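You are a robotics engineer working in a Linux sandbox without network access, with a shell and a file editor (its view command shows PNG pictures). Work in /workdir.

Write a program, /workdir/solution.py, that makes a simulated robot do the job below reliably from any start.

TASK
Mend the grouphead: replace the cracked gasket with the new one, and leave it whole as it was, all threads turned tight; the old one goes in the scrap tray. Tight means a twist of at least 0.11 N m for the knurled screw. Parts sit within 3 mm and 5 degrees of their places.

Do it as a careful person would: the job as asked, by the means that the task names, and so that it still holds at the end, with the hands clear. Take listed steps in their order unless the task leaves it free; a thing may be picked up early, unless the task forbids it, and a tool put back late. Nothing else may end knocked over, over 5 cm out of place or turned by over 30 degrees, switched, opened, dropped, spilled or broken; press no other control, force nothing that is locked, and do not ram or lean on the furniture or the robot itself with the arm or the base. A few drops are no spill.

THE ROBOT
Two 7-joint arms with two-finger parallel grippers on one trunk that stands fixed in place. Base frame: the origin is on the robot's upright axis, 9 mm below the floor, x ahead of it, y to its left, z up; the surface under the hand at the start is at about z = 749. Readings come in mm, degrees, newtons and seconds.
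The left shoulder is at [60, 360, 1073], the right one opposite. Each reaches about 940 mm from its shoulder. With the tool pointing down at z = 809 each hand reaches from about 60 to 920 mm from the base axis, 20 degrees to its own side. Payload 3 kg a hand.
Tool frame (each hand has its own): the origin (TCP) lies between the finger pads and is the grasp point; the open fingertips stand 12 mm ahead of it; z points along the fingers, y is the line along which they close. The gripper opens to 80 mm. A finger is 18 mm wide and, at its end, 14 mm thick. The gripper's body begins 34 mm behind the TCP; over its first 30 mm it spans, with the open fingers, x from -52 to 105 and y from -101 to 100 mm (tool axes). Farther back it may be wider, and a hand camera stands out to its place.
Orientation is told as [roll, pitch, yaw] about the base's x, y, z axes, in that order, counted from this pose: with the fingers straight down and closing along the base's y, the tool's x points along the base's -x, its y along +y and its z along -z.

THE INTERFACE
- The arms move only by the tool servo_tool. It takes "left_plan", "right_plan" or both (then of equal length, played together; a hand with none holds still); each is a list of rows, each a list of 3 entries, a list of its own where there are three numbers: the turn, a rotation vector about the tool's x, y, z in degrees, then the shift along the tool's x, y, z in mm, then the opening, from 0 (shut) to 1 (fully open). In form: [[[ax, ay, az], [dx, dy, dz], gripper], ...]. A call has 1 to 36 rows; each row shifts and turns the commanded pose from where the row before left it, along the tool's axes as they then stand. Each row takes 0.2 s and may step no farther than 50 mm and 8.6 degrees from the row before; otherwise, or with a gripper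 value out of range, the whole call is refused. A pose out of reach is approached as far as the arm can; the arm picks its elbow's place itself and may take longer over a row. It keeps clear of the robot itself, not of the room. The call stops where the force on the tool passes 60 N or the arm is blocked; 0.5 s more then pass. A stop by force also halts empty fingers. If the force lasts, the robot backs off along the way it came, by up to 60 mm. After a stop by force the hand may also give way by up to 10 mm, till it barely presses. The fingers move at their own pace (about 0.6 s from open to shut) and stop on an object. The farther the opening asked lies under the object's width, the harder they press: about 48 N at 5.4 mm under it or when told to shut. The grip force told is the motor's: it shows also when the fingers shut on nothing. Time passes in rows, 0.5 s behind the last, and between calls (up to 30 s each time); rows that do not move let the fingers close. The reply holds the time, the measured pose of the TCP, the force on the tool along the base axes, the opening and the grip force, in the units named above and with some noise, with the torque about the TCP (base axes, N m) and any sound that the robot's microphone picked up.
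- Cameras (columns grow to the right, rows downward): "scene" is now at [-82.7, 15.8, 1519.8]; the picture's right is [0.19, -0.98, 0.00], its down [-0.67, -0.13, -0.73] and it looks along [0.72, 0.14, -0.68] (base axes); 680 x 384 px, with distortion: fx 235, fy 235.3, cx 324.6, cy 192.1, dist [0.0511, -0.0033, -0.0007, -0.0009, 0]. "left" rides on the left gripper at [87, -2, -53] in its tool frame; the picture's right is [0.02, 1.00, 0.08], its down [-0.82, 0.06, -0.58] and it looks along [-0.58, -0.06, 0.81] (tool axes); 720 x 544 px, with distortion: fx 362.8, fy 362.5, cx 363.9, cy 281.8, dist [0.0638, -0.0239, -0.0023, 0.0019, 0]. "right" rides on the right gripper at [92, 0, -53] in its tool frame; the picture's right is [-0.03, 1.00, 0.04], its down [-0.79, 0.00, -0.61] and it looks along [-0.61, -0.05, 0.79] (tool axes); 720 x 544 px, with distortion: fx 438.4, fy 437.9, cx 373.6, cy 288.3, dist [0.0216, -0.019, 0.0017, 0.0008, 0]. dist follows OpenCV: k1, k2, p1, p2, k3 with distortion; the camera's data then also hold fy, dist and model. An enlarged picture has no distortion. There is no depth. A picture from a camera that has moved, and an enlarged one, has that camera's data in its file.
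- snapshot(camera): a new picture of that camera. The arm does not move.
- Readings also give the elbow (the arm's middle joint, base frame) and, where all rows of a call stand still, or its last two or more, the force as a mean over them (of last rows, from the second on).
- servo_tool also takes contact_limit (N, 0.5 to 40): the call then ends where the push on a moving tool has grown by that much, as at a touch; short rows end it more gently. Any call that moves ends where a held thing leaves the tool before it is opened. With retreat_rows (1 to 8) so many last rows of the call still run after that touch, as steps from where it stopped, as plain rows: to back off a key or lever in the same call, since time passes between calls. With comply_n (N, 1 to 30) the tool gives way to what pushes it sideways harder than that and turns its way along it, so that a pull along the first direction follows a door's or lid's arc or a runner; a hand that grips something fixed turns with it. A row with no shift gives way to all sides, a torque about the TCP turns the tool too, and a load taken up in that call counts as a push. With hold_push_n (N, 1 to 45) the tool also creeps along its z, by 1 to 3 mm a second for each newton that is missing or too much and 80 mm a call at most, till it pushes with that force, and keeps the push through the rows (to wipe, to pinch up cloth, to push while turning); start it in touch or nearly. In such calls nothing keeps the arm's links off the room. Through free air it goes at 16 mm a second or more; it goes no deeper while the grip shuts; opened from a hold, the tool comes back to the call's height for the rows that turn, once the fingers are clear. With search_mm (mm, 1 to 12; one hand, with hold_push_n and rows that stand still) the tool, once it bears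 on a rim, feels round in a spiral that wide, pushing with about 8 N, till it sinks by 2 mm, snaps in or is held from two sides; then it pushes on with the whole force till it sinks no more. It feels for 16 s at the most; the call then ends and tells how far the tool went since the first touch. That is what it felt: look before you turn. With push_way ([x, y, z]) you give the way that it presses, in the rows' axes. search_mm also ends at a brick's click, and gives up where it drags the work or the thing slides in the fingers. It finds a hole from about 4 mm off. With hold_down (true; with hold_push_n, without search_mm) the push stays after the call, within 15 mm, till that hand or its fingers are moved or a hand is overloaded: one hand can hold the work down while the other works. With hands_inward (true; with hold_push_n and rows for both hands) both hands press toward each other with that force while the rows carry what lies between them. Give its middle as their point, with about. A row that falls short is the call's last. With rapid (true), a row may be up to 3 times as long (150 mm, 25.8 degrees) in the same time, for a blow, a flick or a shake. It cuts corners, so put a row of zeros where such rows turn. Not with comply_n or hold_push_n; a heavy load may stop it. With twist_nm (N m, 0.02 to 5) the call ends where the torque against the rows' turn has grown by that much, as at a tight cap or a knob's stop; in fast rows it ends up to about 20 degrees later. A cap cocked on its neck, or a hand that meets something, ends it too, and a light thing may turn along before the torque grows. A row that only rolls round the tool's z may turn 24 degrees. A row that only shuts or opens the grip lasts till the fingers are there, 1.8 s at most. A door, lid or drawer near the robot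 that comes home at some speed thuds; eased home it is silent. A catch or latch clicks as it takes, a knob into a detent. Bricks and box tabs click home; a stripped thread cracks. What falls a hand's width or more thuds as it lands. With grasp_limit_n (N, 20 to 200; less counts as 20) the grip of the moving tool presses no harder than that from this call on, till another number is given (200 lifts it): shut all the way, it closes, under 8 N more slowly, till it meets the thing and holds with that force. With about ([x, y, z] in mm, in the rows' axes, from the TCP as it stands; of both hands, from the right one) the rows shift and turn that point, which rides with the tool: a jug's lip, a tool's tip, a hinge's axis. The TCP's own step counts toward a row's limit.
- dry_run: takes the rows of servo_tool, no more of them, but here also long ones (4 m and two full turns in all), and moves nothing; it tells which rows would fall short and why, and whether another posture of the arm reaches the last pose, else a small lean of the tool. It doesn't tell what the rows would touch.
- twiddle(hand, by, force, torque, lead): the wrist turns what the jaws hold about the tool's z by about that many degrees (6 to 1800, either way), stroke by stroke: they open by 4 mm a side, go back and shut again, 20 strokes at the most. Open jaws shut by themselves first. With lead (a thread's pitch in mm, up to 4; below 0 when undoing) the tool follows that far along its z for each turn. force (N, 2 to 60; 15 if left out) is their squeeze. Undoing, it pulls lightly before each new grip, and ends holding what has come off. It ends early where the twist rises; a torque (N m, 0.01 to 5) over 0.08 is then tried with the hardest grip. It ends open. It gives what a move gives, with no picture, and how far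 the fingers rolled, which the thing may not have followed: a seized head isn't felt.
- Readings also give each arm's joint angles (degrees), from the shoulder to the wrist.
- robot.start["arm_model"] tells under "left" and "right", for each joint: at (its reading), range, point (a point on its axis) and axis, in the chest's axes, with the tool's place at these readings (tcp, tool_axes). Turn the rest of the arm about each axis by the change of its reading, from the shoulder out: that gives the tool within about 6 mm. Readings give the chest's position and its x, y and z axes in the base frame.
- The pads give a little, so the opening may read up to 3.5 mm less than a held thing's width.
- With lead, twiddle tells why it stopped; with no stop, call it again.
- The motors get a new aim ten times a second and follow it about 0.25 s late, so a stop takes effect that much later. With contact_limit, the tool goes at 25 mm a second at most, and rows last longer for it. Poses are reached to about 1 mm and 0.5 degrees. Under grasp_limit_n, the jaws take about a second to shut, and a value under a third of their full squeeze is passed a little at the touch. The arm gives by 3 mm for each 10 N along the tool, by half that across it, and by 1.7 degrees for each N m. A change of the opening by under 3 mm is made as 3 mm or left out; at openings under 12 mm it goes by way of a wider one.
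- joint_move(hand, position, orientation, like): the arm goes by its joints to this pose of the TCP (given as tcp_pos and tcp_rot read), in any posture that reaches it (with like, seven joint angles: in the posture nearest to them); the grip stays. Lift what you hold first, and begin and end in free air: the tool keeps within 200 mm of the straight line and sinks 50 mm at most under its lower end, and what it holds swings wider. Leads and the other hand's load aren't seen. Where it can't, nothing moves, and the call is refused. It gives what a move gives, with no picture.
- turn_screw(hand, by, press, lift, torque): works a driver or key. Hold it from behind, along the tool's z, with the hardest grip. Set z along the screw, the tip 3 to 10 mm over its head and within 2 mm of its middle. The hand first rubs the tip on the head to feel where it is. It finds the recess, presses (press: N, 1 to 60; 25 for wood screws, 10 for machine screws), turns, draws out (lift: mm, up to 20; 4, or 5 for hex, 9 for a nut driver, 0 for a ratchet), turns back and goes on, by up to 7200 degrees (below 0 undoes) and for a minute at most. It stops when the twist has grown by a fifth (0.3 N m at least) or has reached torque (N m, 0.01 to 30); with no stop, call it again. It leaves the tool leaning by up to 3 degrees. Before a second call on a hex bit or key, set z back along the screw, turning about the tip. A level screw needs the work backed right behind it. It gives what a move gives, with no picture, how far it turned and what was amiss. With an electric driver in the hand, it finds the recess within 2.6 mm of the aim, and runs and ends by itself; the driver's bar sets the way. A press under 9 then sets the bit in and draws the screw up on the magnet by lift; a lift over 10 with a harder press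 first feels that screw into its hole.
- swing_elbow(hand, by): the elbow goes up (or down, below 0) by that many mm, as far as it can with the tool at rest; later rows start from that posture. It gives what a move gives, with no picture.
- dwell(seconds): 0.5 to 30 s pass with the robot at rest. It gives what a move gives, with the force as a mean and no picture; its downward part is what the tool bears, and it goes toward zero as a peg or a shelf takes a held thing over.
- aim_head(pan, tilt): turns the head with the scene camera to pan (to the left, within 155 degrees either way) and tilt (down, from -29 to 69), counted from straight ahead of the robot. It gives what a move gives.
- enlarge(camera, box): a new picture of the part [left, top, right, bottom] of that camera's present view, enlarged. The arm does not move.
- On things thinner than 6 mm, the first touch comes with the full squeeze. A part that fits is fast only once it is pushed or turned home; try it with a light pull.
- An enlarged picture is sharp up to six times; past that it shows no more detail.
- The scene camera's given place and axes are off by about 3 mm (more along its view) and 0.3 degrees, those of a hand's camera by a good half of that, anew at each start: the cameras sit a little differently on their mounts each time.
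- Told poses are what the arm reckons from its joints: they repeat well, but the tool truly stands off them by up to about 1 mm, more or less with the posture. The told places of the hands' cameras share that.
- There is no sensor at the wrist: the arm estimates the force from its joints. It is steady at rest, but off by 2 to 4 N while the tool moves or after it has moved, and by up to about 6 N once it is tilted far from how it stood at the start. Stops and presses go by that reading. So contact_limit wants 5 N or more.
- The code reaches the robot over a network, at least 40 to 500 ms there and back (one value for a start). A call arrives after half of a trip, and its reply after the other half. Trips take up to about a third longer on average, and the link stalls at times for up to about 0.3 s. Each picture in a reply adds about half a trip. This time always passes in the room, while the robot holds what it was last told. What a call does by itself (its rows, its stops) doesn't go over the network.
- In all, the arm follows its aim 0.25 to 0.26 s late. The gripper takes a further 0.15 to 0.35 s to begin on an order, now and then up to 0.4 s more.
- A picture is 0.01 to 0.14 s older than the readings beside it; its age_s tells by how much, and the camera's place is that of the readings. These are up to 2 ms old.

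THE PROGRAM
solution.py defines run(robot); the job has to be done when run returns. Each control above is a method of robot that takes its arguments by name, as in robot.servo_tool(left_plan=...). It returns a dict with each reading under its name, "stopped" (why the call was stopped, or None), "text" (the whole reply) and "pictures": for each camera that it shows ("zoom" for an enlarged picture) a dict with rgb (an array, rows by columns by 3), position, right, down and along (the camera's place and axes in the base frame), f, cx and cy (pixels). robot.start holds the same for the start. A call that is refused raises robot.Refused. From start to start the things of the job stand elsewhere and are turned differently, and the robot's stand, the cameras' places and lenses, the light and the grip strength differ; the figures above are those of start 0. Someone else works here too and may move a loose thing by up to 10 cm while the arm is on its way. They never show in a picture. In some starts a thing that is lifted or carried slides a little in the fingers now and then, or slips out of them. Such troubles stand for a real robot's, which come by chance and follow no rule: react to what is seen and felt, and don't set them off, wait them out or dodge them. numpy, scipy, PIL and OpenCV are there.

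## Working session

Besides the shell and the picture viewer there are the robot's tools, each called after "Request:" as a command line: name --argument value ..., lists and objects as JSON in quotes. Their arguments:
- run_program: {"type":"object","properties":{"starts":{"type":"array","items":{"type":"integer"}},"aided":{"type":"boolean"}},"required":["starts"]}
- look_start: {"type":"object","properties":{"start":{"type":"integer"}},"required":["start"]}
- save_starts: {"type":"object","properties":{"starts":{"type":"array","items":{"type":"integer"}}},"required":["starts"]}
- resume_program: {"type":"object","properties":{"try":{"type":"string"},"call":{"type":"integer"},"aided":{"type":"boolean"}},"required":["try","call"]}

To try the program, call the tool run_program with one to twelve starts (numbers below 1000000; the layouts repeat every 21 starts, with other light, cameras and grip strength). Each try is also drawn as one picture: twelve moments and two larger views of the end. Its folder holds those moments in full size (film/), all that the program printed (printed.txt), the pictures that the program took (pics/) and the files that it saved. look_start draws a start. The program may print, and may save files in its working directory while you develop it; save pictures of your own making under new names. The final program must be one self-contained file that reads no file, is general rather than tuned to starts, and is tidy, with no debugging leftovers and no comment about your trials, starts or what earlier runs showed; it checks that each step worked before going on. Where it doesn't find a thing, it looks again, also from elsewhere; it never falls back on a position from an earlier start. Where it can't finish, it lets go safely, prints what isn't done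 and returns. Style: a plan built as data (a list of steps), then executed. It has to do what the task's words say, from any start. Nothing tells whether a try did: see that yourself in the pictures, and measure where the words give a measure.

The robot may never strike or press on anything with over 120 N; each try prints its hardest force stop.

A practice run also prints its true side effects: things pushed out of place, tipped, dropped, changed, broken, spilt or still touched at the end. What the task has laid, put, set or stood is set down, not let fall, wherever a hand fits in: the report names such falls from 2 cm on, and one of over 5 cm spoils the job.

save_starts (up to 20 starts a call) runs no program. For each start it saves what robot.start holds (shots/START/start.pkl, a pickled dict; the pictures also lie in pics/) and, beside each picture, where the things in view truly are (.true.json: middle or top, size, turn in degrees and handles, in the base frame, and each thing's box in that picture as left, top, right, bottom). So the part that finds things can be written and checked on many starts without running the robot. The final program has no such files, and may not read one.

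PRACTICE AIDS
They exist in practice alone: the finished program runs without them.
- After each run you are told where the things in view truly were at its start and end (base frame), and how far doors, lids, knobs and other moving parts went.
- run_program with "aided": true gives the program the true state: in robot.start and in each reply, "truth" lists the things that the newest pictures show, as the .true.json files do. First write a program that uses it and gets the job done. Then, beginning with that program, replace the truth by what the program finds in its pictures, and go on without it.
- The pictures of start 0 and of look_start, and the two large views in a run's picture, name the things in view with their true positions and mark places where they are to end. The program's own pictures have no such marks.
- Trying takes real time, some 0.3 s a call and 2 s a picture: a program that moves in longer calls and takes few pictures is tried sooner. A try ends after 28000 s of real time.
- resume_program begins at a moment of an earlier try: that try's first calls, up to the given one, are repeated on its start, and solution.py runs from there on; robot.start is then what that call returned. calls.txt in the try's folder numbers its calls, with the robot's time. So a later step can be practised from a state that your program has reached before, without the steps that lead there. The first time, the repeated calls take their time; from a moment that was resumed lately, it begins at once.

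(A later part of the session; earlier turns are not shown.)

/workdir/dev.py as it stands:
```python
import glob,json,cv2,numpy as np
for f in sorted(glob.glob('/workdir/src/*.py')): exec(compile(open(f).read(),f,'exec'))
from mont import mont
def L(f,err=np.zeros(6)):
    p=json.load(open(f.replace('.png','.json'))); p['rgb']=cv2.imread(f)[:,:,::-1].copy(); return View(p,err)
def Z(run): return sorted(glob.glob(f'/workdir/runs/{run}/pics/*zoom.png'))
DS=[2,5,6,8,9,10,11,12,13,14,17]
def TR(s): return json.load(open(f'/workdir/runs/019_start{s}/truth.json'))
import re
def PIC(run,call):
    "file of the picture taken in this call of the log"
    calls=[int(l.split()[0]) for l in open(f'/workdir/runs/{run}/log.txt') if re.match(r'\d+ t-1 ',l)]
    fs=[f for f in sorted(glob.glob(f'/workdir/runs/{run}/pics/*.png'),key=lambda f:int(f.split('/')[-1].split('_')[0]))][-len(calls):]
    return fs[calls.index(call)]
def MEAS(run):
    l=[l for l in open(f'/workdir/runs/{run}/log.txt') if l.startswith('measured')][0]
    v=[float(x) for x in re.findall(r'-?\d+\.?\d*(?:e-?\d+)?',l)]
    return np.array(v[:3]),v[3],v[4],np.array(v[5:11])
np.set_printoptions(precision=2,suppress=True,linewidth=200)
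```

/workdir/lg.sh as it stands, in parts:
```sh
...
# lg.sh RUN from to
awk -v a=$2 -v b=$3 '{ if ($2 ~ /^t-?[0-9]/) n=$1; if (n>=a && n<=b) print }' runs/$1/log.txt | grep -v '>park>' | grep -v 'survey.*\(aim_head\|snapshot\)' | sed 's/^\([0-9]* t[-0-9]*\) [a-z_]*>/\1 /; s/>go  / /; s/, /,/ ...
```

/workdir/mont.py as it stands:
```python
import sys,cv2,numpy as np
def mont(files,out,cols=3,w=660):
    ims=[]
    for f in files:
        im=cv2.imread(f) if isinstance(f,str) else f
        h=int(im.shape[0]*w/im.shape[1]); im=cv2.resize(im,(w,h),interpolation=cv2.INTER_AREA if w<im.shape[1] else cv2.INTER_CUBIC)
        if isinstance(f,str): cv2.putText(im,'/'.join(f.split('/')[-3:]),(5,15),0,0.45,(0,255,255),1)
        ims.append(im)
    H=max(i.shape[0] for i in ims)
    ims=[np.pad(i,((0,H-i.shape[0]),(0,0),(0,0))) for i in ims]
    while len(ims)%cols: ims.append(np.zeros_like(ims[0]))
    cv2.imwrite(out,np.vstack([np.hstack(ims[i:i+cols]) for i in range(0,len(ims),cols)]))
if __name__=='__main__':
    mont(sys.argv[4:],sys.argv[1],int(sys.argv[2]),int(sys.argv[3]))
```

```bash
cd /workdir && cat src/40_job.py
```

```text
# ---------------------------------------------------------------- the job

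@dataclass
class Hold:
    """A gasket in a hand: the side of the tool on which its middle lies (1 for the tool's y), and the tool's lean."""
    arm: Arm
    side: int
    lean: float = 0.0

    def pose(self, middle, bottom, yaw, size):
        """The hand's pose for the gasket to lie level at this place."""
        rpy = np.array([0.0, self.lean, yaw])
        axes = tool_axes(rpy)
        wall = at(middle, bottom + WALL_GAP + 3.0) - self.side * size * GASKET_MIDDLE * axes[:, 1]
        return wall - (TIP - 3.0) * axes[:, 2], rpy


class Job:
    def __init__(self, robot):
        self.robot = robot
        self.arms = [Arm(robot, name) for name in SIDE]
        self.bench_z, self.size = BENCH_GUESS, 1.0
        self.bench = self.worker = self.axis = self.yaw = None
        self.head_top = self.screen_at = self.old_at = None

    def level(self, height):
        return self.bench_z + self.size * height

    # ------------------------------------------------------------ looking

    def survey(self, pan=0.0):
        for arm in self.arms:
            arm.park()
        self.robot.aim_head(pan=pan, tilt=43.0)
        whole = View(self.robot.snapshot(camera="scene")["pictures"]["scene"])
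        corners = np.array([at(WORK_MIDDLE + WORK_HALF * [i, j], self.bench_z) for i in (-1, 1) for j in (-1, 1)])
        self.bench = Bench(View(enlarged(self.robot, "scene", whole, corners)), self.bench_z)
        if self.axis is not None:
            self.bench.add_fixture(self.axis, self.yaw, self.size)
        return self.bench

    def arm_for(self, point, preferred=None):
        if preferred and preferred.spare_reach(point + TIP * UP) > 10:
            return preferred
        return max(self.arms, key=lambda arm: arm.spare_reach(point))

    def look_at(self, arm, point, height, radius=None, wrist=0.0):
        pos = arm.within_reach(at(point, max(point[2] + height, self.level(TRAVEL))))
        self.travel(arm, pos, upright(arm.yaw_for(pos, wrist)), FULL_OPEN)
        return arm.look() if radius is None else arm.look(point, radius)

    def see_screen(self, guess, search):
        for wrist in (0.0, -70.0):
            view = self.look_at(self.worker, guess, 50.0 + search, 30.0 + search, wrist)
            found = find_screen(view, guess, self.size, search)
            if found:
                return view, found[0]
        return None, None

    def see_post(self):
        """Measures the axis anew on the bare post, which also shows that the screen is off."""
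        guess = at(self.axis, self.level(POST_TOP))
        marks = [find_post(self.look_at(self.worker, guess, 55.0, 45.0, wrist), guess, self.size)
                 for wrist in (-90.0, 90.0)]
        marks = [mark for mark in marks if mark is not None]
        if marks:
            self.axis = at(np.mean(marks, 0), self.bench_z)
        return bool(marks)

    def in_seat(self, colour):
        """The share of the seat's far half, which the rim does not hide, that shows a gasket of this colour."""
        top = at(self.axis, self.level(SEAT + GASKET_HEIGHT))
        view = self.look_at(self.worker, top, 110.0, 50.0)
        away = bearing(top - view.position) + np.arange(-80.0, 81.0, 4.0)
        band, inside = (view.sample(top + self.size * radius * heading(away)[None], colour(view))
                        for radius in (GASKET_MIDDLE - 1, GASKET_INNER - 9))
        return float(np.mean(band > np.percentile(inside, 25) + 0.6))

    def see_gasket(self, colour, preferred, hint=None):
        """Finds a loose gasket, by the head camera and then from close by. Gives the hand that looked, too."""
        for pan, wrist in ((0.0, 0.0), (12.0, -70.0), (-12.0, 60.0)):
            view = self.survey(pan).view
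            lying = self.level(GASKET_HEIGHT / 2)
            marks = ring_marks(view, colour(view), at(WORK_MIDDLE, lying), self.size, WORK_HALF)
            for mark in ([] if hint is None else [at(hint, lying)]) + marks[:3] + [at(self.axis, self.level(SEAT))]:
                arm = self.arm_for(mark, preferred)
                gasket = find_gasket(self.look_at(arm, mark, 150.0, wrist=wrist), colour, mark, self.size, 110.0)
                if gasket:
                    arm = self.arm_for(gasket.middle, preferred)
                    close = self.look_at(arm, gasket.middle, 90.0, 70.0, wrist)
                    gasket = find_gasket(close, colour, gasket.middle, self.size, 25.0)
                if gasket:
                    print("gasket", arm.name, gasket.middle, gasket.middle[2] - lying, gasket.tilt)
                    if gasket.tilt < 6 and gasket.middle[2] < lying + 12:
                        gasket = Round(at_height(close, gasket.middle, lying), UP)
                    self.bench.cap(gasket.middle, 46.0 * self.size, max(0.0, gasket.middle[2] - lying))
                    return arm, gasket
        raise Failure("the gasket is nowhere to be seen")

    def see_tray(self, preferred):
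        for pan, wrist in ((0.0, 0.0), (12.0, -70.0), (-12.0, 60.0)):
            tray = self.survey(pan).tray
            if tray:
                arm = self.arm_for(tray.middle, preferred)
                view = self.look_at(arm, tray.middle, 170.0, wrist=wrist)
                tray = find_tray(view, tray.middle, 110.0)
                if tray:
                    return arm, tray, view
        raise Failure("the scrap tray is nowhere to be seen")

    # ------------------------------------------------------------ moving

    def travel(self, arm, pos, rpy, opening):
        """Brings an empty hand to a pose in free air, over the top of all things."""
        for other in self.arms:
            if other is not arm:
                other.park()
        if apart(arm.pos, pos) > 3 or abs(wrap(arm.rpy[2] - rpy[2])) > 3:
            height = max(pos[2], self.level(TRAVEL))
            arm.rise(self.level(TRAVEL))
            if not arm.go(arm.within_reach(at(pos, height), rpy, 0.0), rpy) and "force" in arm.stopped:
                raise Failure("the hand met something on its way")
        else:
            arm.rise(pos[2])
        if abs(arm.width - opening) > 2:
            arm.grip(opening)
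        return np.linalg.norm(arm.aim_pos - pos) < 1.5 or arm.go(pos, rpy, 20.0)

    def best_pose(self, arm, poses, outline, costs=0.0):
        """The index of the pose that is easiest to reach with the hand clear of all things, or None."""
        lowest = self.bench.lowest([(pos, tool_axes(rpy)) for pos, rpy in poses], outline)
        crowding = np.maximum(lowest - [pos[2] for pos, _ in poses], 0)
        reach = np.array([arm.spare_reach(pos, rpy) if arm.can_turn_to(pos, rpy[2]) else -1.0 for pos, rpy in poses])
        wrist = np.array([arm.wrist_for(pos, rpy[2]) for pos, rpy in poses])
        cost = costs + 40 * (crowding > 0) + 2 * crowding - 0.5 * np.minimum(reach, 25) + 0.03 * np.abs(wrist - arm.wrist)
        return int(np.argmin(np.where(reach > 4, cost, np.inf))) if reach.max() > 4 else None

    def carry(self, arm, pos, rpy, side=0):
        """Takes a held part to just above a place, keeping as low as the things between allow."""
        held = arm.width
        load = np.vstack([LOAD + [0, side * GASKET_MIDDLE, 0], 0.5 * LOAD * [1, 1, 2]])
        way = [(arm.aim_pos, arm.aim_axes)] + arm.way_to(at(pos, arm.aim_pos[2]), rpy, 18.0)
        floor = self.bench.lowest(way, np.vstack([HAND_BODY, load])) + 4.0
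        floor = ndimage.maximum_filter1d(np.maximum(floor, self.bench_z + TIP + 18), 3)
        steps = np.arange(len(way))
        heights = np.max(floor - 14.0 * np.abs(steps[:, None] - steps), 1)
        moved = arm.go(at(arm.aim_pos, heights[0]), step=10.0) \
            and arm.follow([(at(p, z), axes) for (p, axes), z in zip(way, heights)][1:])
        return moved and arm.width > held - 3.5

    def set_down(self, arm, pos, rpy, slack=5.0):
        """Lowers a held part till it touches. True if that was at the expected height."""
        if arm.pos[2] > pos[2] + 8 and not arm.go(pos + 6 * UP, rpy, 4.0, 7.0):
            return False
        return arm.feel(pos - slack * UP, rpy) and arm.pos[2] < pos[2] + slack

    def let_go(self, arm, play=8.0):
        arm.grip(arm.width + play)
        arm.go(arm.aim_pos + 25 * UP, step=8.0)

    # ------------------------------------------------------------ the screw

    def feel_head(self):
        """The height of the screw's head, or of what lies on the axis in its stead."""
        rpy = upright(self.yaw)
        self.travel(self.worker, at(self.axis, self.level(SCREEN_TOP + HEAD_HEIGHT + THREAD_LENGTH) + TIP + 6), rpy, 3.0)
        self.worker.feel(at(self.axis, self.level(SCREEN_TOP) + TIP - 2), rpy, 5.0)
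        return self.worker.pos[2] - TIP

    def straddle_head(self, top):
        rpy = upright(self.yaw)
        self.travel(self.worker, at(self.axis, top + TIP + 3), rpy, 2 * self.size * HEAD_RADIUS + 12)
        self.worker.go(at(self.axis, top + TIP - self.size * HEAD_HEIGHT + 2), rpy, 3.0, 6.0)

    def twiddle(self, by, **options):
        self.worker.take(self.robot.twiddle(hand=self.worker.name, by=by, **options))
        self.worker.opening = self.worker.width
        return self.worker.stopped

    def turn_home(self):
        """Turns the screw on by small steps. Gives the twist borne, over what the wrist reads when turning freely."""
        arm, readings = self.worker, []

        def step():
            arm.play([[[0, 0, 1.25], [0, 0, 0], arm.opening / FULL_OPEN]] * 2)
            return arm.twist

        free = np.mean([step() for _ in range(5)][2:])
        arm.grip(0.0)
        while len(readings) < 3 or len(readings) < 16 and np.mean(readings[-3:]) < TWIST_AIM:
            readings.append(step() - free)
        arm.grip(2 * self.size * HEAD_RADIUS + 12)
        print("twists", free, np.array(readings))
        return np.convolve(readings, np.ones(3) / 3, "valid").max()

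    # ------------------------------------------------------------ the gaskets

    def pull_gasket(self):
        """Grips the gasket in the seat at a notch, with one finger in the narrow gap between it and the post."""
        arm, hold = self.worker, Hold(self.worker, -self.worker.side)
        pos, rpy = hold.pose(self.axis, self.level(SEAT), self.yaw, self.size)
        notch = heading(self.yaw + 90.0 * arm.side)
        self.travel(arm, at(pos + notch, self.level(POST_TOP) + TIP + 5), rpy, SEAT_OPENING)
        for outward in (0.8, -0.2, 1.8, -1.2):
            arm.go(at(pos + outward * notch, arm.pos[2] + 2), rpy, 2.0)
            arm.feel(pos + outward * notch, rpy, 8.0)
            if arm.pos[2] < pos[2] + 3:
                return hold if self.grip_wall(arm) else None
        return None

    def grip_wall(self, arm):
        if abs(arm.grip(0.0, 30) - self.size * (GASKET_OUTER - GASKET_INNER)) < 3.5:
            return True
        arm.grip(SEAT_OPENING)
        return False

    def pick_gasket(self, gasket, holds):
        """Grips a loose gasket by its wall in the easiest of these ways. None if that did not work."""
        arm, bottom = holds[0].arm, gasket.middle[2] - self.size * GASKET_HEIGHT / 2
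        choices = [(hold, yaw) for hold in holds for yaw in np.arange(0.0, 360.0, 10.0)]
        rises = [self.size * GASKET_MIDDLE * gasket.spokes(yaw - 90.0 * hold.side)[2] for hold, yaw in choices]
        poses = [hold.pose(gasket.middle, bottom + rise, yaw, self.size) for (hold, yaw), rise in zip(choices, rises)]
        fingers = [[0.0, side * (WALL_OPENING / 2 + FINGER_THICK), TIP - 3.0] for side in (-1, 1)]
        best = self.best_pose(arm, poses, np.vstack([HAND_BODY, fingers]), np.array([h.lean for h, _ in choices]))
        if best is None:
            raise Failure("the gasket lies out of reach")
        pos, rpy = poses[best]
        self.travel(arm, pos + 16 * UP, rpy, WALL_OPENING)
        if arm.feel(pos - (10 if gasket.tilt < 6 else 2) * UP, rpy):
            arm.go(at(pos, arm.pos[2] + WALL_GAP - 0.05 * rpy[1]), rpy)
        return choices[best][0] if self.grip_wall(arm) else None

    def lay_gasket(self, hold, places, bottom):
        """Sets the held gasket down at the easiest of these places, each a middle and a yaw of the hand."""
        poses = [hold.pose(middle, bottom, yaw, self.size) for middle, yaw in places]
        best = self.best_pose(hold.arm, poses, HAND_BODY)
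        if best is None or not self.carry(hold.arm, *poses[best], hold.side) or not self.set_down(hold.arm, *poses[best]):
            return False
        self.let_go(hold.arm)
        return True

    def lay_between_hands(self, hold):
        spot = self.bench.free_spot(at([self.axis[0] - 190, 0], self.bench_z), self.arms)
        if not self.lay_gasket(hold, [(spot, yaw) for yaw in np.arange(0.0, 360.0, 10.0)], self.bench_z):
            self.let_go(hold.arm)
        return spot

    def lay_in_tray(self, hold, tray):
        corners = tray.bearing + np.arange(45.0, 360.0, 90.0)
        places = [(tray.middle - 4 * heading(corner), corner + 90.0 * hold.side) for corner in corners]
        return self.lay_gasket(hold, places, self.bench_z + TRAY_FLOOR)

    def lower_into_place(self, pos, rpy):
        """Lowers a held part to the pose, feeling round it wherever the part lands on an edge."""
        arm, above = self.worker, self.worker.aim_pos[2]
        for shift in NUDGES:
            arm.go(at(pos + shift, arm.aim_pos[2]), rpy, 2.0)
            arm.feel(pos + shift - 4 * UP, rpy, 7.0)
            print("lowered", shift[:2], arm.pos - pos)
            if arm.pos[2] < pos[2] + 1.5:
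                return True
            arm.go(at(arm.pos, min(above, pos[2] + 20)), rpy, 5.0)
        return False

    def insert_gasket(self, hold):
        arm = hold.arm
        pos, rpy = hold.pose(self.axis, self.level(SEAT), self.yaw, self.size)
        if not self.carry(arm, pos, rpy, hold.side):
            return False
        expected = at(self.axis, self.level(SEAT + GASKET_HEIGHT / 2)) + arm.pos - pos
        view = arm.look(expected, 55.0)
        gasket, share = fit_gasket(view, redness(view), Round(expected, UP), self.size)
        print("in hand", gasket.middle - expected, gasket.tilt, share)
        if share < 0.35 or gasket.tilt > 5:
            return False
        post = find_post(view, at(self.axis, self.level(POST_TOP)), self.size)
        miss = (self.axis if post is None else post) - at_height(view, gasket.middle, expected[2])
        print("post", post is not None and post - self.axis, "aim", at(arm.pos + miss, pos[2]) - pos)
        if not self.lower_into_place(at(arm.pos + miss, pos[2]), rpy):
            return False
        arm.opening = SEAT_OPENING
        arm.go(arm.aim_pos + 0.8 * heading(self.yaw + 90.0 * arm.side), rpy, 0.2)
        arm.go(arm.aim_pos + 30 * UP, rpy, 4.0)
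        return True

    # ------------------------------------------------------------ the screen

    def pick_screen(self, screen, yaw):
        arm, rpy, width = self.worker, upright(yaw), 2 * self.size * SCREEN_RADIUS
        self.travel(arm, screen.middle + (TIP + 12) * UP, rpy, width + 14)
        if arm.go(screen.middle + SCREEN_GRIP * UP, rpy, 3.0, 7.0) and abs(arm.grip(0.0, 25) - width) < 4:
            return True
        arm.grip(width + 14)
        return False

    def lay_screen_aside(self):
        arm = self.worker
        spot = self.bench.free_spot(self.axis + 200 * heading(bearing(arm.shoulder - self.axis) - 20 * arm.side), [arm])
        self.screen_at = at(spot, self.level(SCREEN_HEIGHT))
        pose = self.screen_at + SCREEN_GRIP * UP, upright(self.yaw)
        done = self.carry(arm, *pose) and self.set_down(arm, *pose)
        self.let_go(arm, 14.0)
        return done

    # ------------------------------------------------------------ the steps

    def find_grouphead(self):
        for pan in (0.0, 15.0, -15.0):
            for mark in self.survey(pan).fixture_marks():
                self.worker = self.arm_for(mark)
                _, screen = self.see_screen(at(mark, self.level(SCREEN_TOP)), 50.0)
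                if screen:
                    return self.measure_grouphead(screen.middle)
        raise Failure("the grouphead is nowhere to be seen")

    def sight_screen(self, guess, stations):
        arm, sightings = self.worker, []
        for wrist, height in stations:
            pos = arm.within_reach(guess + height * UP, spare=4.0)
            self.travel(arm, pos, upright(arm.yaw_for(pos, wrist)), FULL_OPEN)
            view = arm.look(guess, 42.0)
            found = find_screen(view, guess, self.size)
            if found:
                sightings.append((view, *found[1:]))
        if len(sightings) < 2:
            raise Failure("the group screen cannot be measured")
        return sightings

    def measure_grouphead(self, guess):
        """Views from all round give the axis, the size and the camera's error; a touch gives the height."""
        arm = self.worker
        sightings = self.sight_screen(guess, ((0, 130), (-80, 90), (-165, 60)))
        arm.mount_error, top, self.size = calibrate(sightings, guess)
        rpy = upright(arm.rpy[2])
        self.travel(arm, top + (TIP + 14) * UP, rpy, 2 * self.size * HEAD_RADIUS + 12)
        if not arm.feel(top + (TIP - 12) * UP, rpy, 5.0):
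            raise Failure("the group screen is not where it was seen")
        top = at(top, arm.pos[2] - TIP)
        sightings += self.sight_screen(top, ((-165, 20), (-90, 20), (90, 20), (0, 20)))
        arm.mount_error, top, self.size = calibrate(sightings, top, height_doubt=0.05)
        self.bench_z = top[2] - self.size * SCREEN_TOP
        self.axis = at(top, self.bench_z)
        self.yaw = plate_bearing(self.look_at(arm, top, 130.0), at(top, self.level(PLATE_TOP)))
        self.head_top = self.feel_head()
        print("measured", self.axis, self.size, self.yaw, arm.mount_error, top[2], (self.head_top - top[2]) / self.size)

    def undo_screw(self):
        arm, top = self.worker, self.head_top
        for _ in range(9):
            self.straddle_head(top)
            if "come off" in self.twiddle(-1800, force=40, lead=-0.85 * self.size * THREAD_PITCH):
                arm.opening = 0.0
                arm.feel(at(self.axis, arm.pos[2] - 15), None, 5.0)
                return self.let_go(arm, 12.0)
            top = self.feel_head()
            print("rise", top - self.head_top)
        raise Failure("the screw does not come out of its thread")

    def remove_screen(self):
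        for _ in range(3):
            self.survey()
            if self.pick_screen(Round(at(self.axis, self.level(SCREEN_TOP)), UP), self.yaw):
                self.lay_screen_aside()
            if self.see_post():
                return
        raise Failure("the screen does not come off")

    def remove_gasket(self):
        for _ in range(5):
            arm, tray, _ = self.see_tray(self.worker)
            hold = self.pull_gasket()
            if hold and arm is hold.arm and self.lay_in_tray(hold, tray):
                self.old_at = tray.middle
            elif hold:
                self.old_at = self.lay_between_hands(hold)
            share = self.in_seat(darkness)
            print("dark share", share)
            if hold and share < 0.5:
                return
            self.see_post()
        raise Failure("the cracked gasket does not come out")

    def scrap_gasket(self):
        for _ in range(6):
            tray_arm, tray, view = self.see_tray(self.worker)
            gasket = find_gasket(view, darkness, at(tray.middle, self.level(GASKET_HEIGHT)), self.size, 40.0)
            print("in tray", gasket, gasket and tray.room_at(gasket.middle))
            if gasket and gasket.tilt < 8 and tray.room_at(gasket.middle) > 0.75 * self.size * GASKET_OUTER:
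                return
            arm, gasket = self.see_gasket(darkness, tray_arm, self.old_at)
            hold = self.pick_gasket(gasket, [Hold(arm, side, lean) for side in (1, -1) for lean in LEANS])
            if hold and not (arm is tray_arm and self.lay_in_tray(hold, tray)):
                self.old_at = self.lay_between_hands(hold)
        raise Failure("the cracked gasket does not get into the scrap tray")

    def fit_gasket(self):
        self.see_post()
        for _ in range(7):
            arm, gasket = self.see_gasket(redness, self.worker)
            direct = arm is self.worker and arm.spare_reach(gasket.middle + TIP * UP) > 10 and gasket.tilt < 4
            holds = [Hold(arm, -arm.side)] if direct else [Hold(arm, side, lean) for side in (1, -1) for lean in LEANS]
            hold = self.pick_gasket(gasket, holds)
            if hold and direct and self.insert_gasket(hold):
                share = self.in_seat(redness)
                print("red share", share)
                if share > 0.85:
                    return
            elif hold:
                self.lay_between_hands(hold)
        raise Failure("the new gasket does not go into its seat")

    def refit_screen(self):
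        arm, rpy = self.worker, upright(self.yaw)
        self.see_post()
        for _ in range(4):
            self.survey()
            _, screen = self.see_screen(self.screen_at, 100.0)
            if screen:
                view, screen = self.see_screen(screen.middle, 15.0)
            if not screen:
                raise Failure("the screen is nowhere to be seen")
            print("screen", screen, self.screen_at)
            if screen.tilt < 4 and abs(screen.middle[2] - self.screen_at[2]) < 5:
                screen = Round(at_height(view, screen.middle, self.screen_at[2]), UP)
            if not self.pick_screen(screen, self.yaw):
                continue
            pos = at(self.axis, self.level(SCREEN_TOP) + SCREEN_GRIP)
            if self.carry(arm, pos, rpy):
                expected = arm.pos - SCREEN_GRIP * UP
                found = find_screen(arm.look(expected, 40.0), expected, self.size)
                print("in hand", found and (found[0].middle - expected, found[0].tilt))
                if self.lower_into_place(pos, rpy):
                    self.let_go(arm, 14.0)
                    self.screen_at = at(self.axis, self.level(SCREEN_TOP))
                    _, screen = self.see_screen(self.screen_at, 15.0)
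                    print("screen placed", screen and (screen.middle - self.screen_at, screen.tilt))
                    if screen and screen.tilt < 3 and apart(screen.middle, self.axis) < 2:
                        return
                    continue
            self.lay_screen_aside()
        raise Failure("the screen does not go back into its place")

    def tighten_screw(self):
        top = self.feel_head()
        for _ in range(10):
            print("rise", top - self.head_top)
            self.straddle_head(top)
            stopped = self.twiddle(1800, force=20, lead=0.95 * self.size * THREAD_PITCH, torque=0.15)
            top = self.feel_head()
            if stopped and top < self.head_top + 1.0:
                self.straddle_head(top)
                if self.turn_home() > TWIST_LEAST:
                    print("rise", top - self.head_top)
                    return
        raise Failure("the screw does not come tight")

    def clear_hands(self):
        for arm in self.arms:
            arm.park()


PLAN = [
    ("find and measure the grouphead", Job.find_grouphead),
    ("undo the knurled screw", Job.undo_screw),
    ("lift off the screen with the screw", Job.remove_screen),
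    ("take out the cracked gasket", Job.remove_gasket),
    ("put the cracked gasket in the scrap tray", Job.scrap_gasket),
    ("fit the new gasket", Job.fit_gasket),
    ("put back the screen with the screw", Job.refit_screen),
    ("turn the screw tight", Job.tighten_screw),
    ("clear the hands", Job.clear_hands),
]


def run(robot):
    job = Job(robot)
    for number, (name, step) in enumerate(PLAN):
        try:
            step(job)
        except (Failure, robot.Refused) as trouble:
            print(f"Stopped: {trouble}. Not done: {'; '.join(name for name, _ in PLAN[number:])}.")
            job.clear_hands()
            return
        print(f"Done: {name}.")
```

```bash
cd /workdir && for s in 100 101 103 119; do echo "== $s"; grep -n "measured" runs/024_start$s/log.txt | cut -c1-200; awk '/Done: fit the new/{f=1} f' runs/024_start$s/log.txt | grep -v '>park>' | grep -v 'survey' | sed 's/^\([0-9]* t[-0-9]*\) [a-z_]*>/\1 /; s/>go  / /; s/, /,/g; s/stopped in row/row/; s/ (\(left\|right\) hand)//' | cut -c1-170 | awk 'NR>10' | head -42; done
```

```text
== 100
43:measured [ 768.12 -116.07  734.82] 1.0704793024661083 -2.0 [ 1.21  1.3  -3.3  -0.05 -0.03 -0.09] 811.8987867492483 9.996655914877461
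196 t482 pick_screen>travel r [615.8,-183.8,867.9] [-0.2,0.3,-2.1] w79.8 F[1.3,-0.6,-2.2] M-0.04  
197 t484 pick_screen>travel>grip  r [615.8,-183.8,868.6] [-0.2,0.3,-2.0] w73.7 F[1.3,-0.7,-1.7] M-0.07  
198 t485 pick_screen>travel r [616.1,-183.5,774.7] [0.3,0.0,-2.1] w73.7 F[-0.9,1.3,-0.5] M-0.02  
199 t487 pick_screen r [615.9,-183.8,752.8] [0.3,0.0,-2.1] w73.7 F[-0.1,1.0,-2.7] M0.02  
200 t490 pick_screen>grip  r [616.0,-183.9,752.7] [0.3,0.0,-2.1] w58.8 F[0.1,0.8,-2.5] M0.03  
201 t492 carry r [615.6,-183.6,835.2] [0.3,0.0,-2.1] w58.8 F[0.0,0.1,-2.2] M-0.19  
202 t494 carry  r [768.3,-115.0,830.8] [-0.1,-0.1,-2.1] w58.8 F[-0.6,-1.3,-2.6] M-0.15  
203 t-1 look>enlarged enlarge 
in hand (array([-0.18, 0.15,-0.01]),0.4094901024848183)
204 t495 lower_into_place r [768.0,-114.8,830.6] [-0.2,-0.1,-2.1] w58.8 F[-0.9,-0.6,-2.2] M-0.12  
205 t499 lower_into_place>feel r [769.0,-114.6,815.5] [-0.2,-0.1,-2.1] w61.9 F[1.0,0.5,-1.1] M-0.01 row 15: TOUCH 
lowered [0. 0.] [1.03 0.57 2.1 ]
206 t500 lower_into_place r [768.0,-114.5,830.4] [-0.2,0.3,-1.6] w61.9 F[0.8,-0.1,-0.4] M-0.12  
207 t501 lower_into_place r [769.6,-115.6,830.1] [-0.1,-0.2,-2.1] w61.9 F[0.9,-0.8,-1.0] M-0.05  
208 t504 lower_into_place>feel r [769.2,-115.6,815.6] [-0.1,-0.2,-2.1] w61.9 F[-0.8,0.4,1.4] M0.00 row 12: TOUCH 
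lowered [1.3 0. ] [ 1.23 -0.43  2.2 ]
209 t505 lower_into_place r [768.8,-114.5,830.9] [0.2,0.1,-1.7] w61.9 F[0.1,1.1,-0.4] M-0.17  
210 t506 lower_into_place r [766.4,-115.1,830.2] [0.2,0.1,-1.7] w61.9 F[0.3,0.1,-0.9] M-0.11  
211 t510 lower_into_place>feel r [767.4,-115.1,815.5] [0.2,0.1,-1.7] w61.9 F[0.6,1.8,1.4] M0.04 row 14: TOUCH 
lowered [-1.3  0. ] [-0.57  0.07  2.1 ]
212 t511 lower_into_place r [767.2,-115.3,830.9] [0.2,0.1,-2.2] w61.9 F[-0.8,0.3,-1.4] M-0.13  
213 t512 lower_into_place r [767.7,-113.5,830.5] [-0.3,0.1,-2.3] w61.9 F[0.0,1.1,-1.7] M-0.10  
214 t515 lower_into_place>feel r [768.2,-114.1,816.8] [-0.3,0.1,-2.2] w61.7 F[1.3,0.5,-0.7] M-0.06 row 15: TOUCH 
lowered [0.65 1.13] [0.23 1.07 3.4 ]
215 t516 lower_into_place r [768.2,-114.3,830.2] [0.2,0.0,-1.7] w61.7 F[1.0,0.8,-2.3] M-0.15  
216 t517 lower_into_place r [767.2,-116.3,829.7] [0.2,0.1,-1.7] w61.7 F[-0.2,1.0,-2.9] M-0.14  
217 t520 lower_into_place>feel r [767.4,-115.9,816.6] [0.2,0.1,-2.2] w61.7 F[0.1,0.4,-2.9] M-0.05 row 13: TOUCH 
lowered [-0.65 -1.13] [-0.57 -0.73  3.2 ]
218 t522 lower_into_place r [766.9,-116.2,830.2] [0.2,0.0,-1.7] w61.7 F[-0.7,1.5,-2.1] M-0.09  
219 t522 lower_into_place r [767.2,-114.0,830.6] [0.2,0.0,-1.7] w61.7 F[-0.5,0.8,-2.3] M-0.07  
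220 t526 lower_into_place>feel r [768.2,-114.4,816.5] [-0.1,0.0,-2.1] w61.7 F[0.0,2.4,0.3] M0.03 row 13: TOUCH 
lowered [-0.65  1.13] [0.23 0.77 3.1 ]
221 t527 lower_into_place r [766.8,-114.4,830.7] [-0.1,0.0,-2.1] w61.7 F[-0.3,1.1,-1.5] M-0.22  
222 t528 lower_into_place r [768.2,-115.7,830.6] [0.0,0.0,-2.1] w61.7 F[-1.0,1.2,-1.3] M-0.16  
223 t531 lower_into_place>feel r [768.6,-115.6,816.7] [-0.1,0.0,-2.1] w61.7 F[0.6,1.7,2.2] M-0.11 row 14: TOUCH 
lowered [ 0.65 -1.13] [ 0.63 -0.43  3.3 ]
224 t532 lower_into_place r [767.8,-116.1,830.4] [-0.1,0.0,-2.1] w61.7 F[0.9,1.3,-1.4] M-0.25  
225 t533 lower_into_place r [770.1,-115.3,829.5] [-0.1,0.0,-2.1] w61.7 F[-0.3,1.9,-1.5] M-0.19  
226 t536 lower_into_place>feel r [771.5,-115.7,816.7] [-0.1,0.0,-2.1] w61.7 F[2.1,1.3,-2.7] M-0.15 row 14: TOUCH 
lowered [2.6 0. ] [ 3.53 -0.53  3.3 ]
227 t538 lower_into_place r [770.7,-116.0,829.8] [0.4,0.0,-1.6] w61.7 F[-1.4,0.2,-2.3] M-0.19  
228 t539 lower_into_place r [763.5,-114.5,830.3] [0.1,-0.1,-2.2] w61.7 F[-1.0,1.6,-2.5] M-0.16  
== 101
43:measured [750.     7.44 749.69] 1.0320508621842033 3.5 [-0.87 -0.26  0.81 -0.25  0.01  0.1 ] 824.0013040936425 9.6881813413697
192 t500 pick_screen>travel l [600.0,151.4,879.0] [-0.1,0.1,3.6] w79.2 F[-1.1,-1.2,-1.4] M0.07  
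193 t501 pick_screen>travel>grip  l [600.1,151.3,879.1] [-0.1,0.1,3.5] w71.3 F[-1.3,-1.3,-1.2] M0.07  
194 t503 pick_screen>travel l [600.5,152.1,789.8] [-0.1,0.1,3.5] w71.3 F[-0.9,0.2,-0.9] M0.05  
195 t505 pick_screen l [601.1,151.9,766.6] [-0.1,0.1,3.5] w71.3 F[-1.1,-0.7,-0.5] M0.05  
196 t507 pick_screen>grip  l [601.2,151.8,766.6] [-0.1,0.1,3.5] w56.9 F[-1.0,-0.6,-0.6] M0.04  
197 t509 carry l [600.9,151.7,850.7] [-0.1,0.1,3.5] w56.9 F[-0.3,-0.8,-2.1] M0.00  
198 t512 carry  l [749.9,7.1,842.3] [-0.1,0.1,3.6] w56.9 F[-1.4,-0.4,-1.9] M0.05  
199 t-1 look>enlarged enlarge 
in hand (array([-0.93, 0.02,-0.21]),0.07241962142685898)
200 t514 lower_into_place l [749.7,6.8,842.3] [-0.1,0.1,3.5] w56.9 F[-1.3,-0.5,-2.2] M0.06  
201 t517 lower_into_place>feel l [750.8,6.3,825.0] [-0.1,0.0,3.5] w56.9 F[-0.5,-0.6,3.7] M-0.10  
lowered [0. 0.] [ 0.65 -0.64 -0.5 ]
202 t519 let_go>grip  l [750.8,6.3,825.0] [-0.1,0.1,3.5] w70.6 F[-1.4,-1.0,-2.1] M-0.11  
203 t520 let_go l [750.0,6.0,845.9] [-0.1,0.1,3.5] w70.6 F[-1.5,-1.0,-2.5] M-0.08  
204 t521 see_screen>look_at>travel>rise l [750.4,6.6,878.4] [-0.1,0.1,3.5] w70.6 F[-0.6,-1.4,-1.3] M0.00  
205 t523 see_screen>look_at>travel l [750.4,7.1,888.9] [0.2,0.2,-27.1] w70.6 F[-2.0,0.2,0.1] M-0.08  
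206 t524 see_screen>look_at>travel>grip  l [750.5,7.1,888.7] [0.2,0.2,-27.2] w79.6 F[-1.9,0.0,-0.1] M-0.09  
207 t-1 see_screen>look_at>look>enlarged enlarge 
screen placed (array([-0.29,-0.59, 0.01]),1.2077822112013175)
Done: put back the screen with the screw.
208 t526 feel_head>travel l [750.8,7.6,878.8] [0.2,0.1,3.6] w79.6 F[-1.3,-1.5,-0.7] M0.02  
209 t528 feel_head>travel>grip  l [750.7,6.6,879.1] [0.2,0.0,3.6] w2.9 F[-1.8,-1.0,-0.7] M0.03  
210 t529 feel_head>travel l [750.2,6.7,860.6] [0.1,0.0,3.6] w2.9 F[-0.7,0.6,-0.5] M0.00  
211 t533 feel_head>feel l [750.3,6.5,841.7] [0.2,-0.2,3.5] w2.9 F[-1.2,0.5,-1.5] M-0.03 row 18: TOUCH 
rise -4.699999999999932
212 t534 straddle_head>travel>rise l [750.0,6.5,844.7] [0.2,-0.2,3.5] w2.9 F[-0.9,0.4,-1.1] M-0.03  
213 t536 straddle_head>travel>grip  l [750.0,6.5,844.6] [0.2,-0.2,3.5] w31.0 F[-1.0,0.3,-1.0] M-0.04  
214 t537 straddle_head l [750.2,6.9,836.0] [-0.3,-0.2,3.5] w31.0 F[-1.1,0.2,3.1] M0.10  
215 t540 twiddle twiddle l [749.4,7.6,836.1] [-0.1,0.1,3.5] w0.0 F[-0.5,-0.5,-1.3] M0.06 the jaws are shut,and hold nothing fingers rolled: 0.0 strokes: 0
216 t541 feel_head>travel>rise l [749.9,7.7,859.7] [-0.1,0.2,3.5] w0.0 F[-1.0,-0.4,-0.7] M-0.02  
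217 t543 feel_head>travel>grip  l [749.9,7.6,860.0] [-0.1,0.1,3.5] w2.2 F[-0.9,-0.3,-0.1] M-0.02  
218 t547 feel_head>feel l [750.0,7.9,836.1] [-0.1,0.2,3.5] w2.2 F[-1.1,-0.2,-0.3] M0.04 row 18: TOUCH 
219 t548 straddle_head>travel>rise l [750.2,7.6,838.8] [-0.2,0.1,3.5] w2.2 F[-1.1,-0.7,0.0] M0.00  
220 t549 straddle_head>travel>grip  l [750.2,7.7,838.7] [-0.2,0.1,3.5] w31.0 F[-1.2,-0.7,-0.1] M0.00  
221 t551 straddle_head l [750.1,7.5,836.2] [-0.1,0.2,3.5] w31.0 F[-0.7,-0.9,0.2] M-0.01 row 4: TOUCH 
222 t552 turn_home>step  l [749.4,7.3,835.9] [0.3,-0.3,0.8] w31.0 F[-0.8,-0.1,0.7] M-0.08  
223 t553 turn_home>step  l [749.3,7.4,835.9] [0.2,-0.2,-1.5] w31.0 F[-0.7,0.1,-1.6] M-0.05  
224 t554 turn_home>step  l [749.8,7.2,836.0] [0.2,-0.2,-4.1] w31.0 F[-0.6,-0.1,-1.9] M-0.03  
225 t555 turn_home>step  l [749.9,7.0,836.1] [0.2,-0.2,-6.4] w31.0 F[0.2,-0.5,-1.6] M0.02  
226 t556 turn_home>step  l [749.8,6.9,836.0] [0.3,-0.2,-9.0] w31.0 F[0.5,-0.9,-1.8] M0.08  
227 t558 turn_home>grip  l [749.8,6.9,836.1] [0.2,-0.2,-9.0] w0.0 F[0.5,-0.9,-1.9] M0.06  
228 t559 turn_home>step  l [749.7,7.0,836.1] [0.3,-0.3,-11.8] w0.0 F[0.0,-0.7,-2.1] M-0.04  
== 103
43:measured [753.2  244.48 730.34] 1.0174554215922313 13.0 [-0.53 -1.16 -3.33  0.02 -0.21 -0.04] 803.5994007086559 10.320451460086124
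190 t492 pick_screen>travel l [579.9,344.8,858.2] [-0.2,-0.1,12.8] w79.3 F[0.2,2.0,-2.9] M0.06  
191 t493 pick_screen>travel>grip  l [579.8,344.6,858.2] [-0.2,-0.1,12.8] w70.3 F[0.5,1.9,-3.0] M0.07  
192 t495 pick_screen>travel l [580.3,345.1,770.1] [0.2,0.0,13.1] w70.3 F[-0.1,1.3,-1.6] M0.11  
193 t497 pick_screen l [580.0,344.6,747.0] [0.2,0.0,13.1] w70.3 F[-0.2,1.9,-1.9] M0.08  
194 t499 pick_screen>grip  l [580.0,344.6,747.1] [0.2,0.0,13.1] w56.2 F[-0.1,1.8,-2.0] M0.08  
195 t501 carry l [579.6,344.3,821.8] [0.2,0.0,13.1] w56.2 F[-0.6,1.2,-2.0] M-0.09  
196 t504 carry  l [753.4,244.7,821.7] [-0.2,-0.2,13.1] w56.2 F[0.1,1.0,-2.3] M0.00  
197 t-1 look>enlarged enlarge 
in hand (array([-0.57, 0.15, 0.56]),0.5268251491494687)
198 t505 lower_into_place l [753.0,244.4,821.6] [-0.2,-0.2,13.1] w56.2 F[0.1,0.9,-2.3] M0.02  
199 t508 lower_into_place>feel l [753.4,244.3,813.2] [-0.2,-0.2,13.1] w56.2 F[1.8,1.4,0.0] M0.05 row 10: TOUCH 
lowered [0. 0.] [ 0.25 -0.08  8.1 ]
200 t509 lower_into_place l [753.5,244.4,821.1] [-0.1,0.3,13.1] w56.2 F[0.1,0.9,-1.9] M-0.17  
201 t510 lower_into_place l [754.2,244.7,822.1] [-0.1,0.3,13.1] w56.2 F[0.8,1.4,-2.4] M-0.05  
202 t512 lower_into_place>feel l [754.6,244.0,813.2] [-0.1,0.2,13.1] w56.2 F[-0.6,1.3,-1.9] M-0.02 row 9: TOUCH 
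lowered [1.3 0. ] [ 1.45 -0.38  8.1 ]
203 t513 lower_into_place l [754.8,244.6,821.1] [0.4,0.2,12.6] w56.2 F[0.3,1.1,-1.4] M-0.07  
204 t514 lower_into_place l [751.5,244.3,821.2] [0.3,-0.3,12.6] w56.2 F[0.3,1.2,-1.8] M-0.05  
205 t517 lower_into_place>feel l [752.7,244.2,813.1] [0.1,-0.4,13.0] w56.2 F[-0.3,2.0,-0.4] M0.01 row 10: TOUCH 
lowered [-1.3  0. ] [-0.45 -0.18  8.  ]
206 t518 lower_into_place l [752.0,244.4,821.4] [0.2,0.2,13.0] w56.2 F[-1.0,1.3,-3.1] M-0.17  
207 t518 lower_into_place l [753.1,245.6,822.4] [0.2,0.2,13.0] w56.2 F[0.1,0.4,-3.1] M-0.02  
208 t520 lower_into_place>feel l [753.2,245.9,813.3] [0.2,0.2,13.0] w56.2 F[-0.2,1.0,-1.1] M0.10 row 7: TOUCH 
lowered [0.65 1.13] [0.05 1.52 8.2 ]
209 t521 lower_into_place l [753.1,246.1,821.5] [-0.3,0.3,13.0] w56.2 F[-0.2,0.2,-2.1] M0.02  
210 t522 lower_into_place l [752.3,242.9,821.9] [-0.4,-0.2,13.0] w56.2 F[-0.1,1.8,-2.0] M0.04  
211 t525 lower_into_place>feel l [753.3,243.2,813.0] [-0.4,-0.2,13.0] w56.3 F[-0.9,1.3,-1.6] M-0.06 row 9: TOUCH 
lowered [-0.65 -1.13] [ 0.15 -1.18  7.9 ]
212 t526 lower_into_place l [752.4,243.3,821.4] [0.2,0.2,13.0] w56.3 F[1.2,0.7,-2.6] M-0.03  
213 t527 lower_into_place l [752.2,245.3,821.8] [0.2,0.2,13.0] w56.3 F[0.4,1.7,-1.9] M0.03  
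214 t530 lower_into_place>feel l [752.9,245.1,813.1] [0.2,0.2,13.0] w56.3 F[0.4,1.1,-1.0] M0.05 row 10: TOUCH 
lowered [-0.65  1.13] [-0.25  0.72  8.  ]
215 t530 lower_into_place l [751.8,245.9,822.1] [0.1,-0.3,13.0] w56.3 F[-0.4,1.9,-1.5] M-0.04  
216 t532 lower_into_place l [752.8,243.3,821.7] [0.1,-0.3,13.0] w56.3 F[0.1,2.2,-1.1] M-0.01  
217 t534 lower_into_place>feel l [753.7,243.1,812.9] [0.1,-0.1,13.0] w56.3 F[-0.7,1.0,-2.3] M-0.02 row 11: TOUCH 
lowered [ 0.65 -1.13] [ 0.55 -1.28  7.8 ]
218 t535 lower_into_place l [753.0,243.5,821.8] [0.1,-0.2,13.1] w56.3 F[-0.8,1.0,-1.0] M-0.11  
219 t536 lower_into_place l [755.2,244.2,821.6] [-0.3,0.5,13.1] w56.3 F[-0.5,0.9,-1.4] M0.08  
220 t539 lower_into_place>feel l [756.2,244.1,812.8] [-0.3,0.3,13.0] w56.3 F[0.7,1.8,-1.4] M-0.07 row 10: TOUCH 
lowered [2.6 0. ] [ 3.05 -0.28  7.7 ]
221 t540 lower_into_place l [755.5,244.6,821.2] [0.2,0.2,13.1] w56.3 F[0.6,1.6,-2.4] M0.04  
222 t541 lower_into_place l [750.3,244.3,821.8] [0.1,-0.4,13.0] w56.3 F[1.7,1.2,-1.3] M0.13  
== 119
45:measured [754.67  39.96 731.63] 0.9496123482390201 2.5 [-1.82  0.59 -3.47 -0.14 -0.04  0.12] 799.9988519369498 10.005291191368062
186 t481 pick_screen>travel l [588.9,143.7,850.8] [0.0,0.1,2.9] w80.0 F[0.0,0.2,2.3] M-0.21  
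187 t482 pick_screen>travel>grip  l [588.5,143.4,850.8] [0.0,0.1,2.8] w67.0 F[0.2,-0.3,1.9] M-0.12  
188 t484 pick_screen>travel l [588.7,143.1,770.7] [0.1,-0.3,2.3] w67.0 F[0.3,0.0,1.7] M-0.03  
189 t486 pick_screen l [588.4,143.1,748.0] [0.1,-0.3,2.3] w67.0 F[-0.4,-1.2,3.1] M0.02  
190 t488 pick_screen>grip  l [588.3,143.2,748.0] [0.1,-0.3,2.3] w52.1 F[-0.3,-1.3,3.2] M0.03  
191 t491 carry l [588.4,143.4,828.1] [0.0,0.1,2.4] w52.1 F[0.7,-1.6,0.4] M-0.11  
192 t494 carry  l [755.4,39.6,817.5] [0.0,0.2,2.4] w52.1 F[-0.8,0.3,-0.4] M-0.07  
193 t-1 look>enlarged enlarge 
in hand (array([-1.07,-0.87, 0.29]),0.4285558457028589)
194 t495 lower_into_place l [755.3,39.3,818.0] [0.0,0.1,2.3] w52.1 F[-0.2,0.5,0.0] M-0.21  
195 t499 lower_into_place>feel l [755.7,39.0,802.1] [0.0,0.1,2.4] w52.1 F[-1.0,-0.1,1.1] M0.07 row 14: TOUCH 
lowered [0. 0.] [ 0.78 -0.36  0.6 ]
196 t500 let_go>grip  l [755.2,39.3,802.1] [0.0,0.1,2.4] w66.3 F[-1.4,-1.3,0.2] M-0.03  
197 t502 let_go l [755.2,39.7,826.5] [0.1,0.1,2.4] w66.3 F[-0.4,-0.9,-0.9] M-0.29  
198 t503 see_screen>look_at>travel>rise l [754.4,39.7,849.4] [0.0,0.1,2.4] w66.3 F[-1.1,0.2,0.8] M-0.07  
199 t504 see_screen>look_at>travel l [754.8,39.4,864.4] [0.1,-0.2,-24.7] w66.3 F[-1.1,0.7,0.2] M-0.16  
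200 t506 see_screen>look_at>travel>grip  l [754.8,39.3,864.5] [0.1,-0.2,-24.6] w80.0 F[-1.1,0.4,0.4] M-0.13  
201 t-1 see_screen>look_at>look>enlarged enlarge 
screen placed (array([-1.05,-0.2 , 0.1 ]),0.18720909902130559)
Done: put back the screen with the screw.
202 t507 feel_head>travel l [754.7,39.5,850.5] [0.1,-0.2,2.8] w80.0 F[0.8,0.1,3.4] M0.10  
203 t509 feel_head>travel>grip  l [754.8,39.6,850.6] [0.1,-0.2,2.7] w1.9 F[0.5,0.0,3.3] M0.10  
204 t510 feel_head>travel l [754.8,39.6,835.8] [0.1,-0.2,2.7] w1.9 F[1.0,-0.4,1.6] M-0.04  
205 t515 feel_head>feel l [755.0,38.6,812.4] [0.1,-0.1,2.7] w1.9 F[0.8,-0.4,1.1] M-0.05 row 17: TOUCH 
rise -9.5
206 t516 straddle_head>travel>rise l [754.5,39.1,815.9] [0.0,-0.2,2.7] w1.9 F[1.2,0.1,1.2] M-0.21  
207 t517 straddle_head>travel>grip  l [754.5,39.0,815.8] [0.1,-0.2,2.7] w29.1 F[1.1,0.2,1.1] M-0.21  
208 t518 straddle_head l [755.3,38.5,812.3] [0.1,-0.1,2.7] w29.1 F[1.3,1.7,2.0] M0.06 row 4: TOUCH 
209 t522 twiddle twiddle l [754.4,38.7,812.5] [0.1,0.2,2.3] w0.0 F[0.7,0.2,1.6] M-0.10 the jaws are shut,and hold nothing fingers rolled: 0.0 strokes: 0
210 t523 feel_head>travel>rise l [754.0,39.9,834.6] [0.1,0.2,2.3] w0.0 F[0.8,0.6,1.0] M-0.04  
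211 t524 feel_head>travel>grip  l [754.2,39.6,835.1] [0.1,0.2,2.3] w1.9 F[1.0,0.6,1.7] M-0.08  
212 t528 feel_head>feel l [755.1,39.4,812.4] [0.0,0.1,2.3] w1.9 F[0.2,-0.1,4.0] M-0.10  
213 t529 straddle_head>travel>rise l [754.9,39.7,815.5] [0.1,0.2,2.3] w1.9 F[-0.9,0.3,0.8] M-0.15  
214 t531 straddle_head>travel>grip  l [754.6,39.5,815.3] [-0.3,-0.3,2.6] w29.1 F[0.1,-0.5,0.9] M-0.09  
215 t532 straddle_head l [755.3,38.7,812.3] [-0.2,-0.2,2.6] w29.1 F[0.2,0.8,1.0] M-0.04 row 4: TOUCH 
216 t533 turn_home>step  l [754.6,39.7,812.6] [-0.2,0.1,0.4] w29.1 F[-1.9,-1.2,1.5] M-0.17  
217 t535 turn_home>step  l [754.6,39.5,812.7] [-0.2,0.1,-2.4] w29.1 F[-1.6,-0.9,2.4] M-0.02  
218 t536 turn_home>step  l [754.6,39.5,812.7] [-0.2,0.1,-4.7] w29.1 F[0.9,-0.4,2.2] M-0.15  
219 t537 turn_home>step  l [754.5,39.3,812.6] [-0.2,0.1,-7.4] w29.1 F[0.6,-0.3,1.3] M-0.14  
220 t538 turn_home>step  l [754.3,39.1,812.3] [-0.2,0.1,-10.0] w29.1 F[1.4,0.5,1.3] M0.00  
221 t540 turn_home>grip  l [754.4,39.2,812.3] [-0.2,0.1,-10.0] w0.0 F[1.4,0.5,1.1] M0.01  
222 t541 turn_home>step  l [754.2,39.9,812.5] [-0.2,0.1,-12.4] w0.0 F[0.8,1.1,1.8] M0.04  
```

```bash
cd /workdir && python3 - <<'E'
from dev import *
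fs=[]
for run,calls in (('024_start100',(195,203)),('024_start101',(191,199,207)),('024_start103',(189,197)),('024_start119',(185,193,201))):
    for c in calls:
        fs.append(PIC(run,c))
print(fs)
import subprocess
subprocess.run(['python3','mont.py','m.png','4','480']+fs)
E
```

```text
['/workdir/runs/024_start100/pics/218_zoom.png', '/workdir/runs/024_start100/pics/226_zoom.png', '/workdir/runs/024_start101/pics/214_zoom.png', '/workdir/runs/024_start101/pics/222_zoom.png', '/workdir/runs/024_start101/pics/231_zoom.png', '/workdir/runs/024_start103/pics/211_zoom.png', '/workdir/runs/024_start103/pics/219_zoom.png', '/workdir/runs/024_start119/pics/209_zoom.png', '/workdir/runs/024_start119/pics/217_zoom.png', '/workdir/runs/024_start119/pics/226_zoom.png']
```

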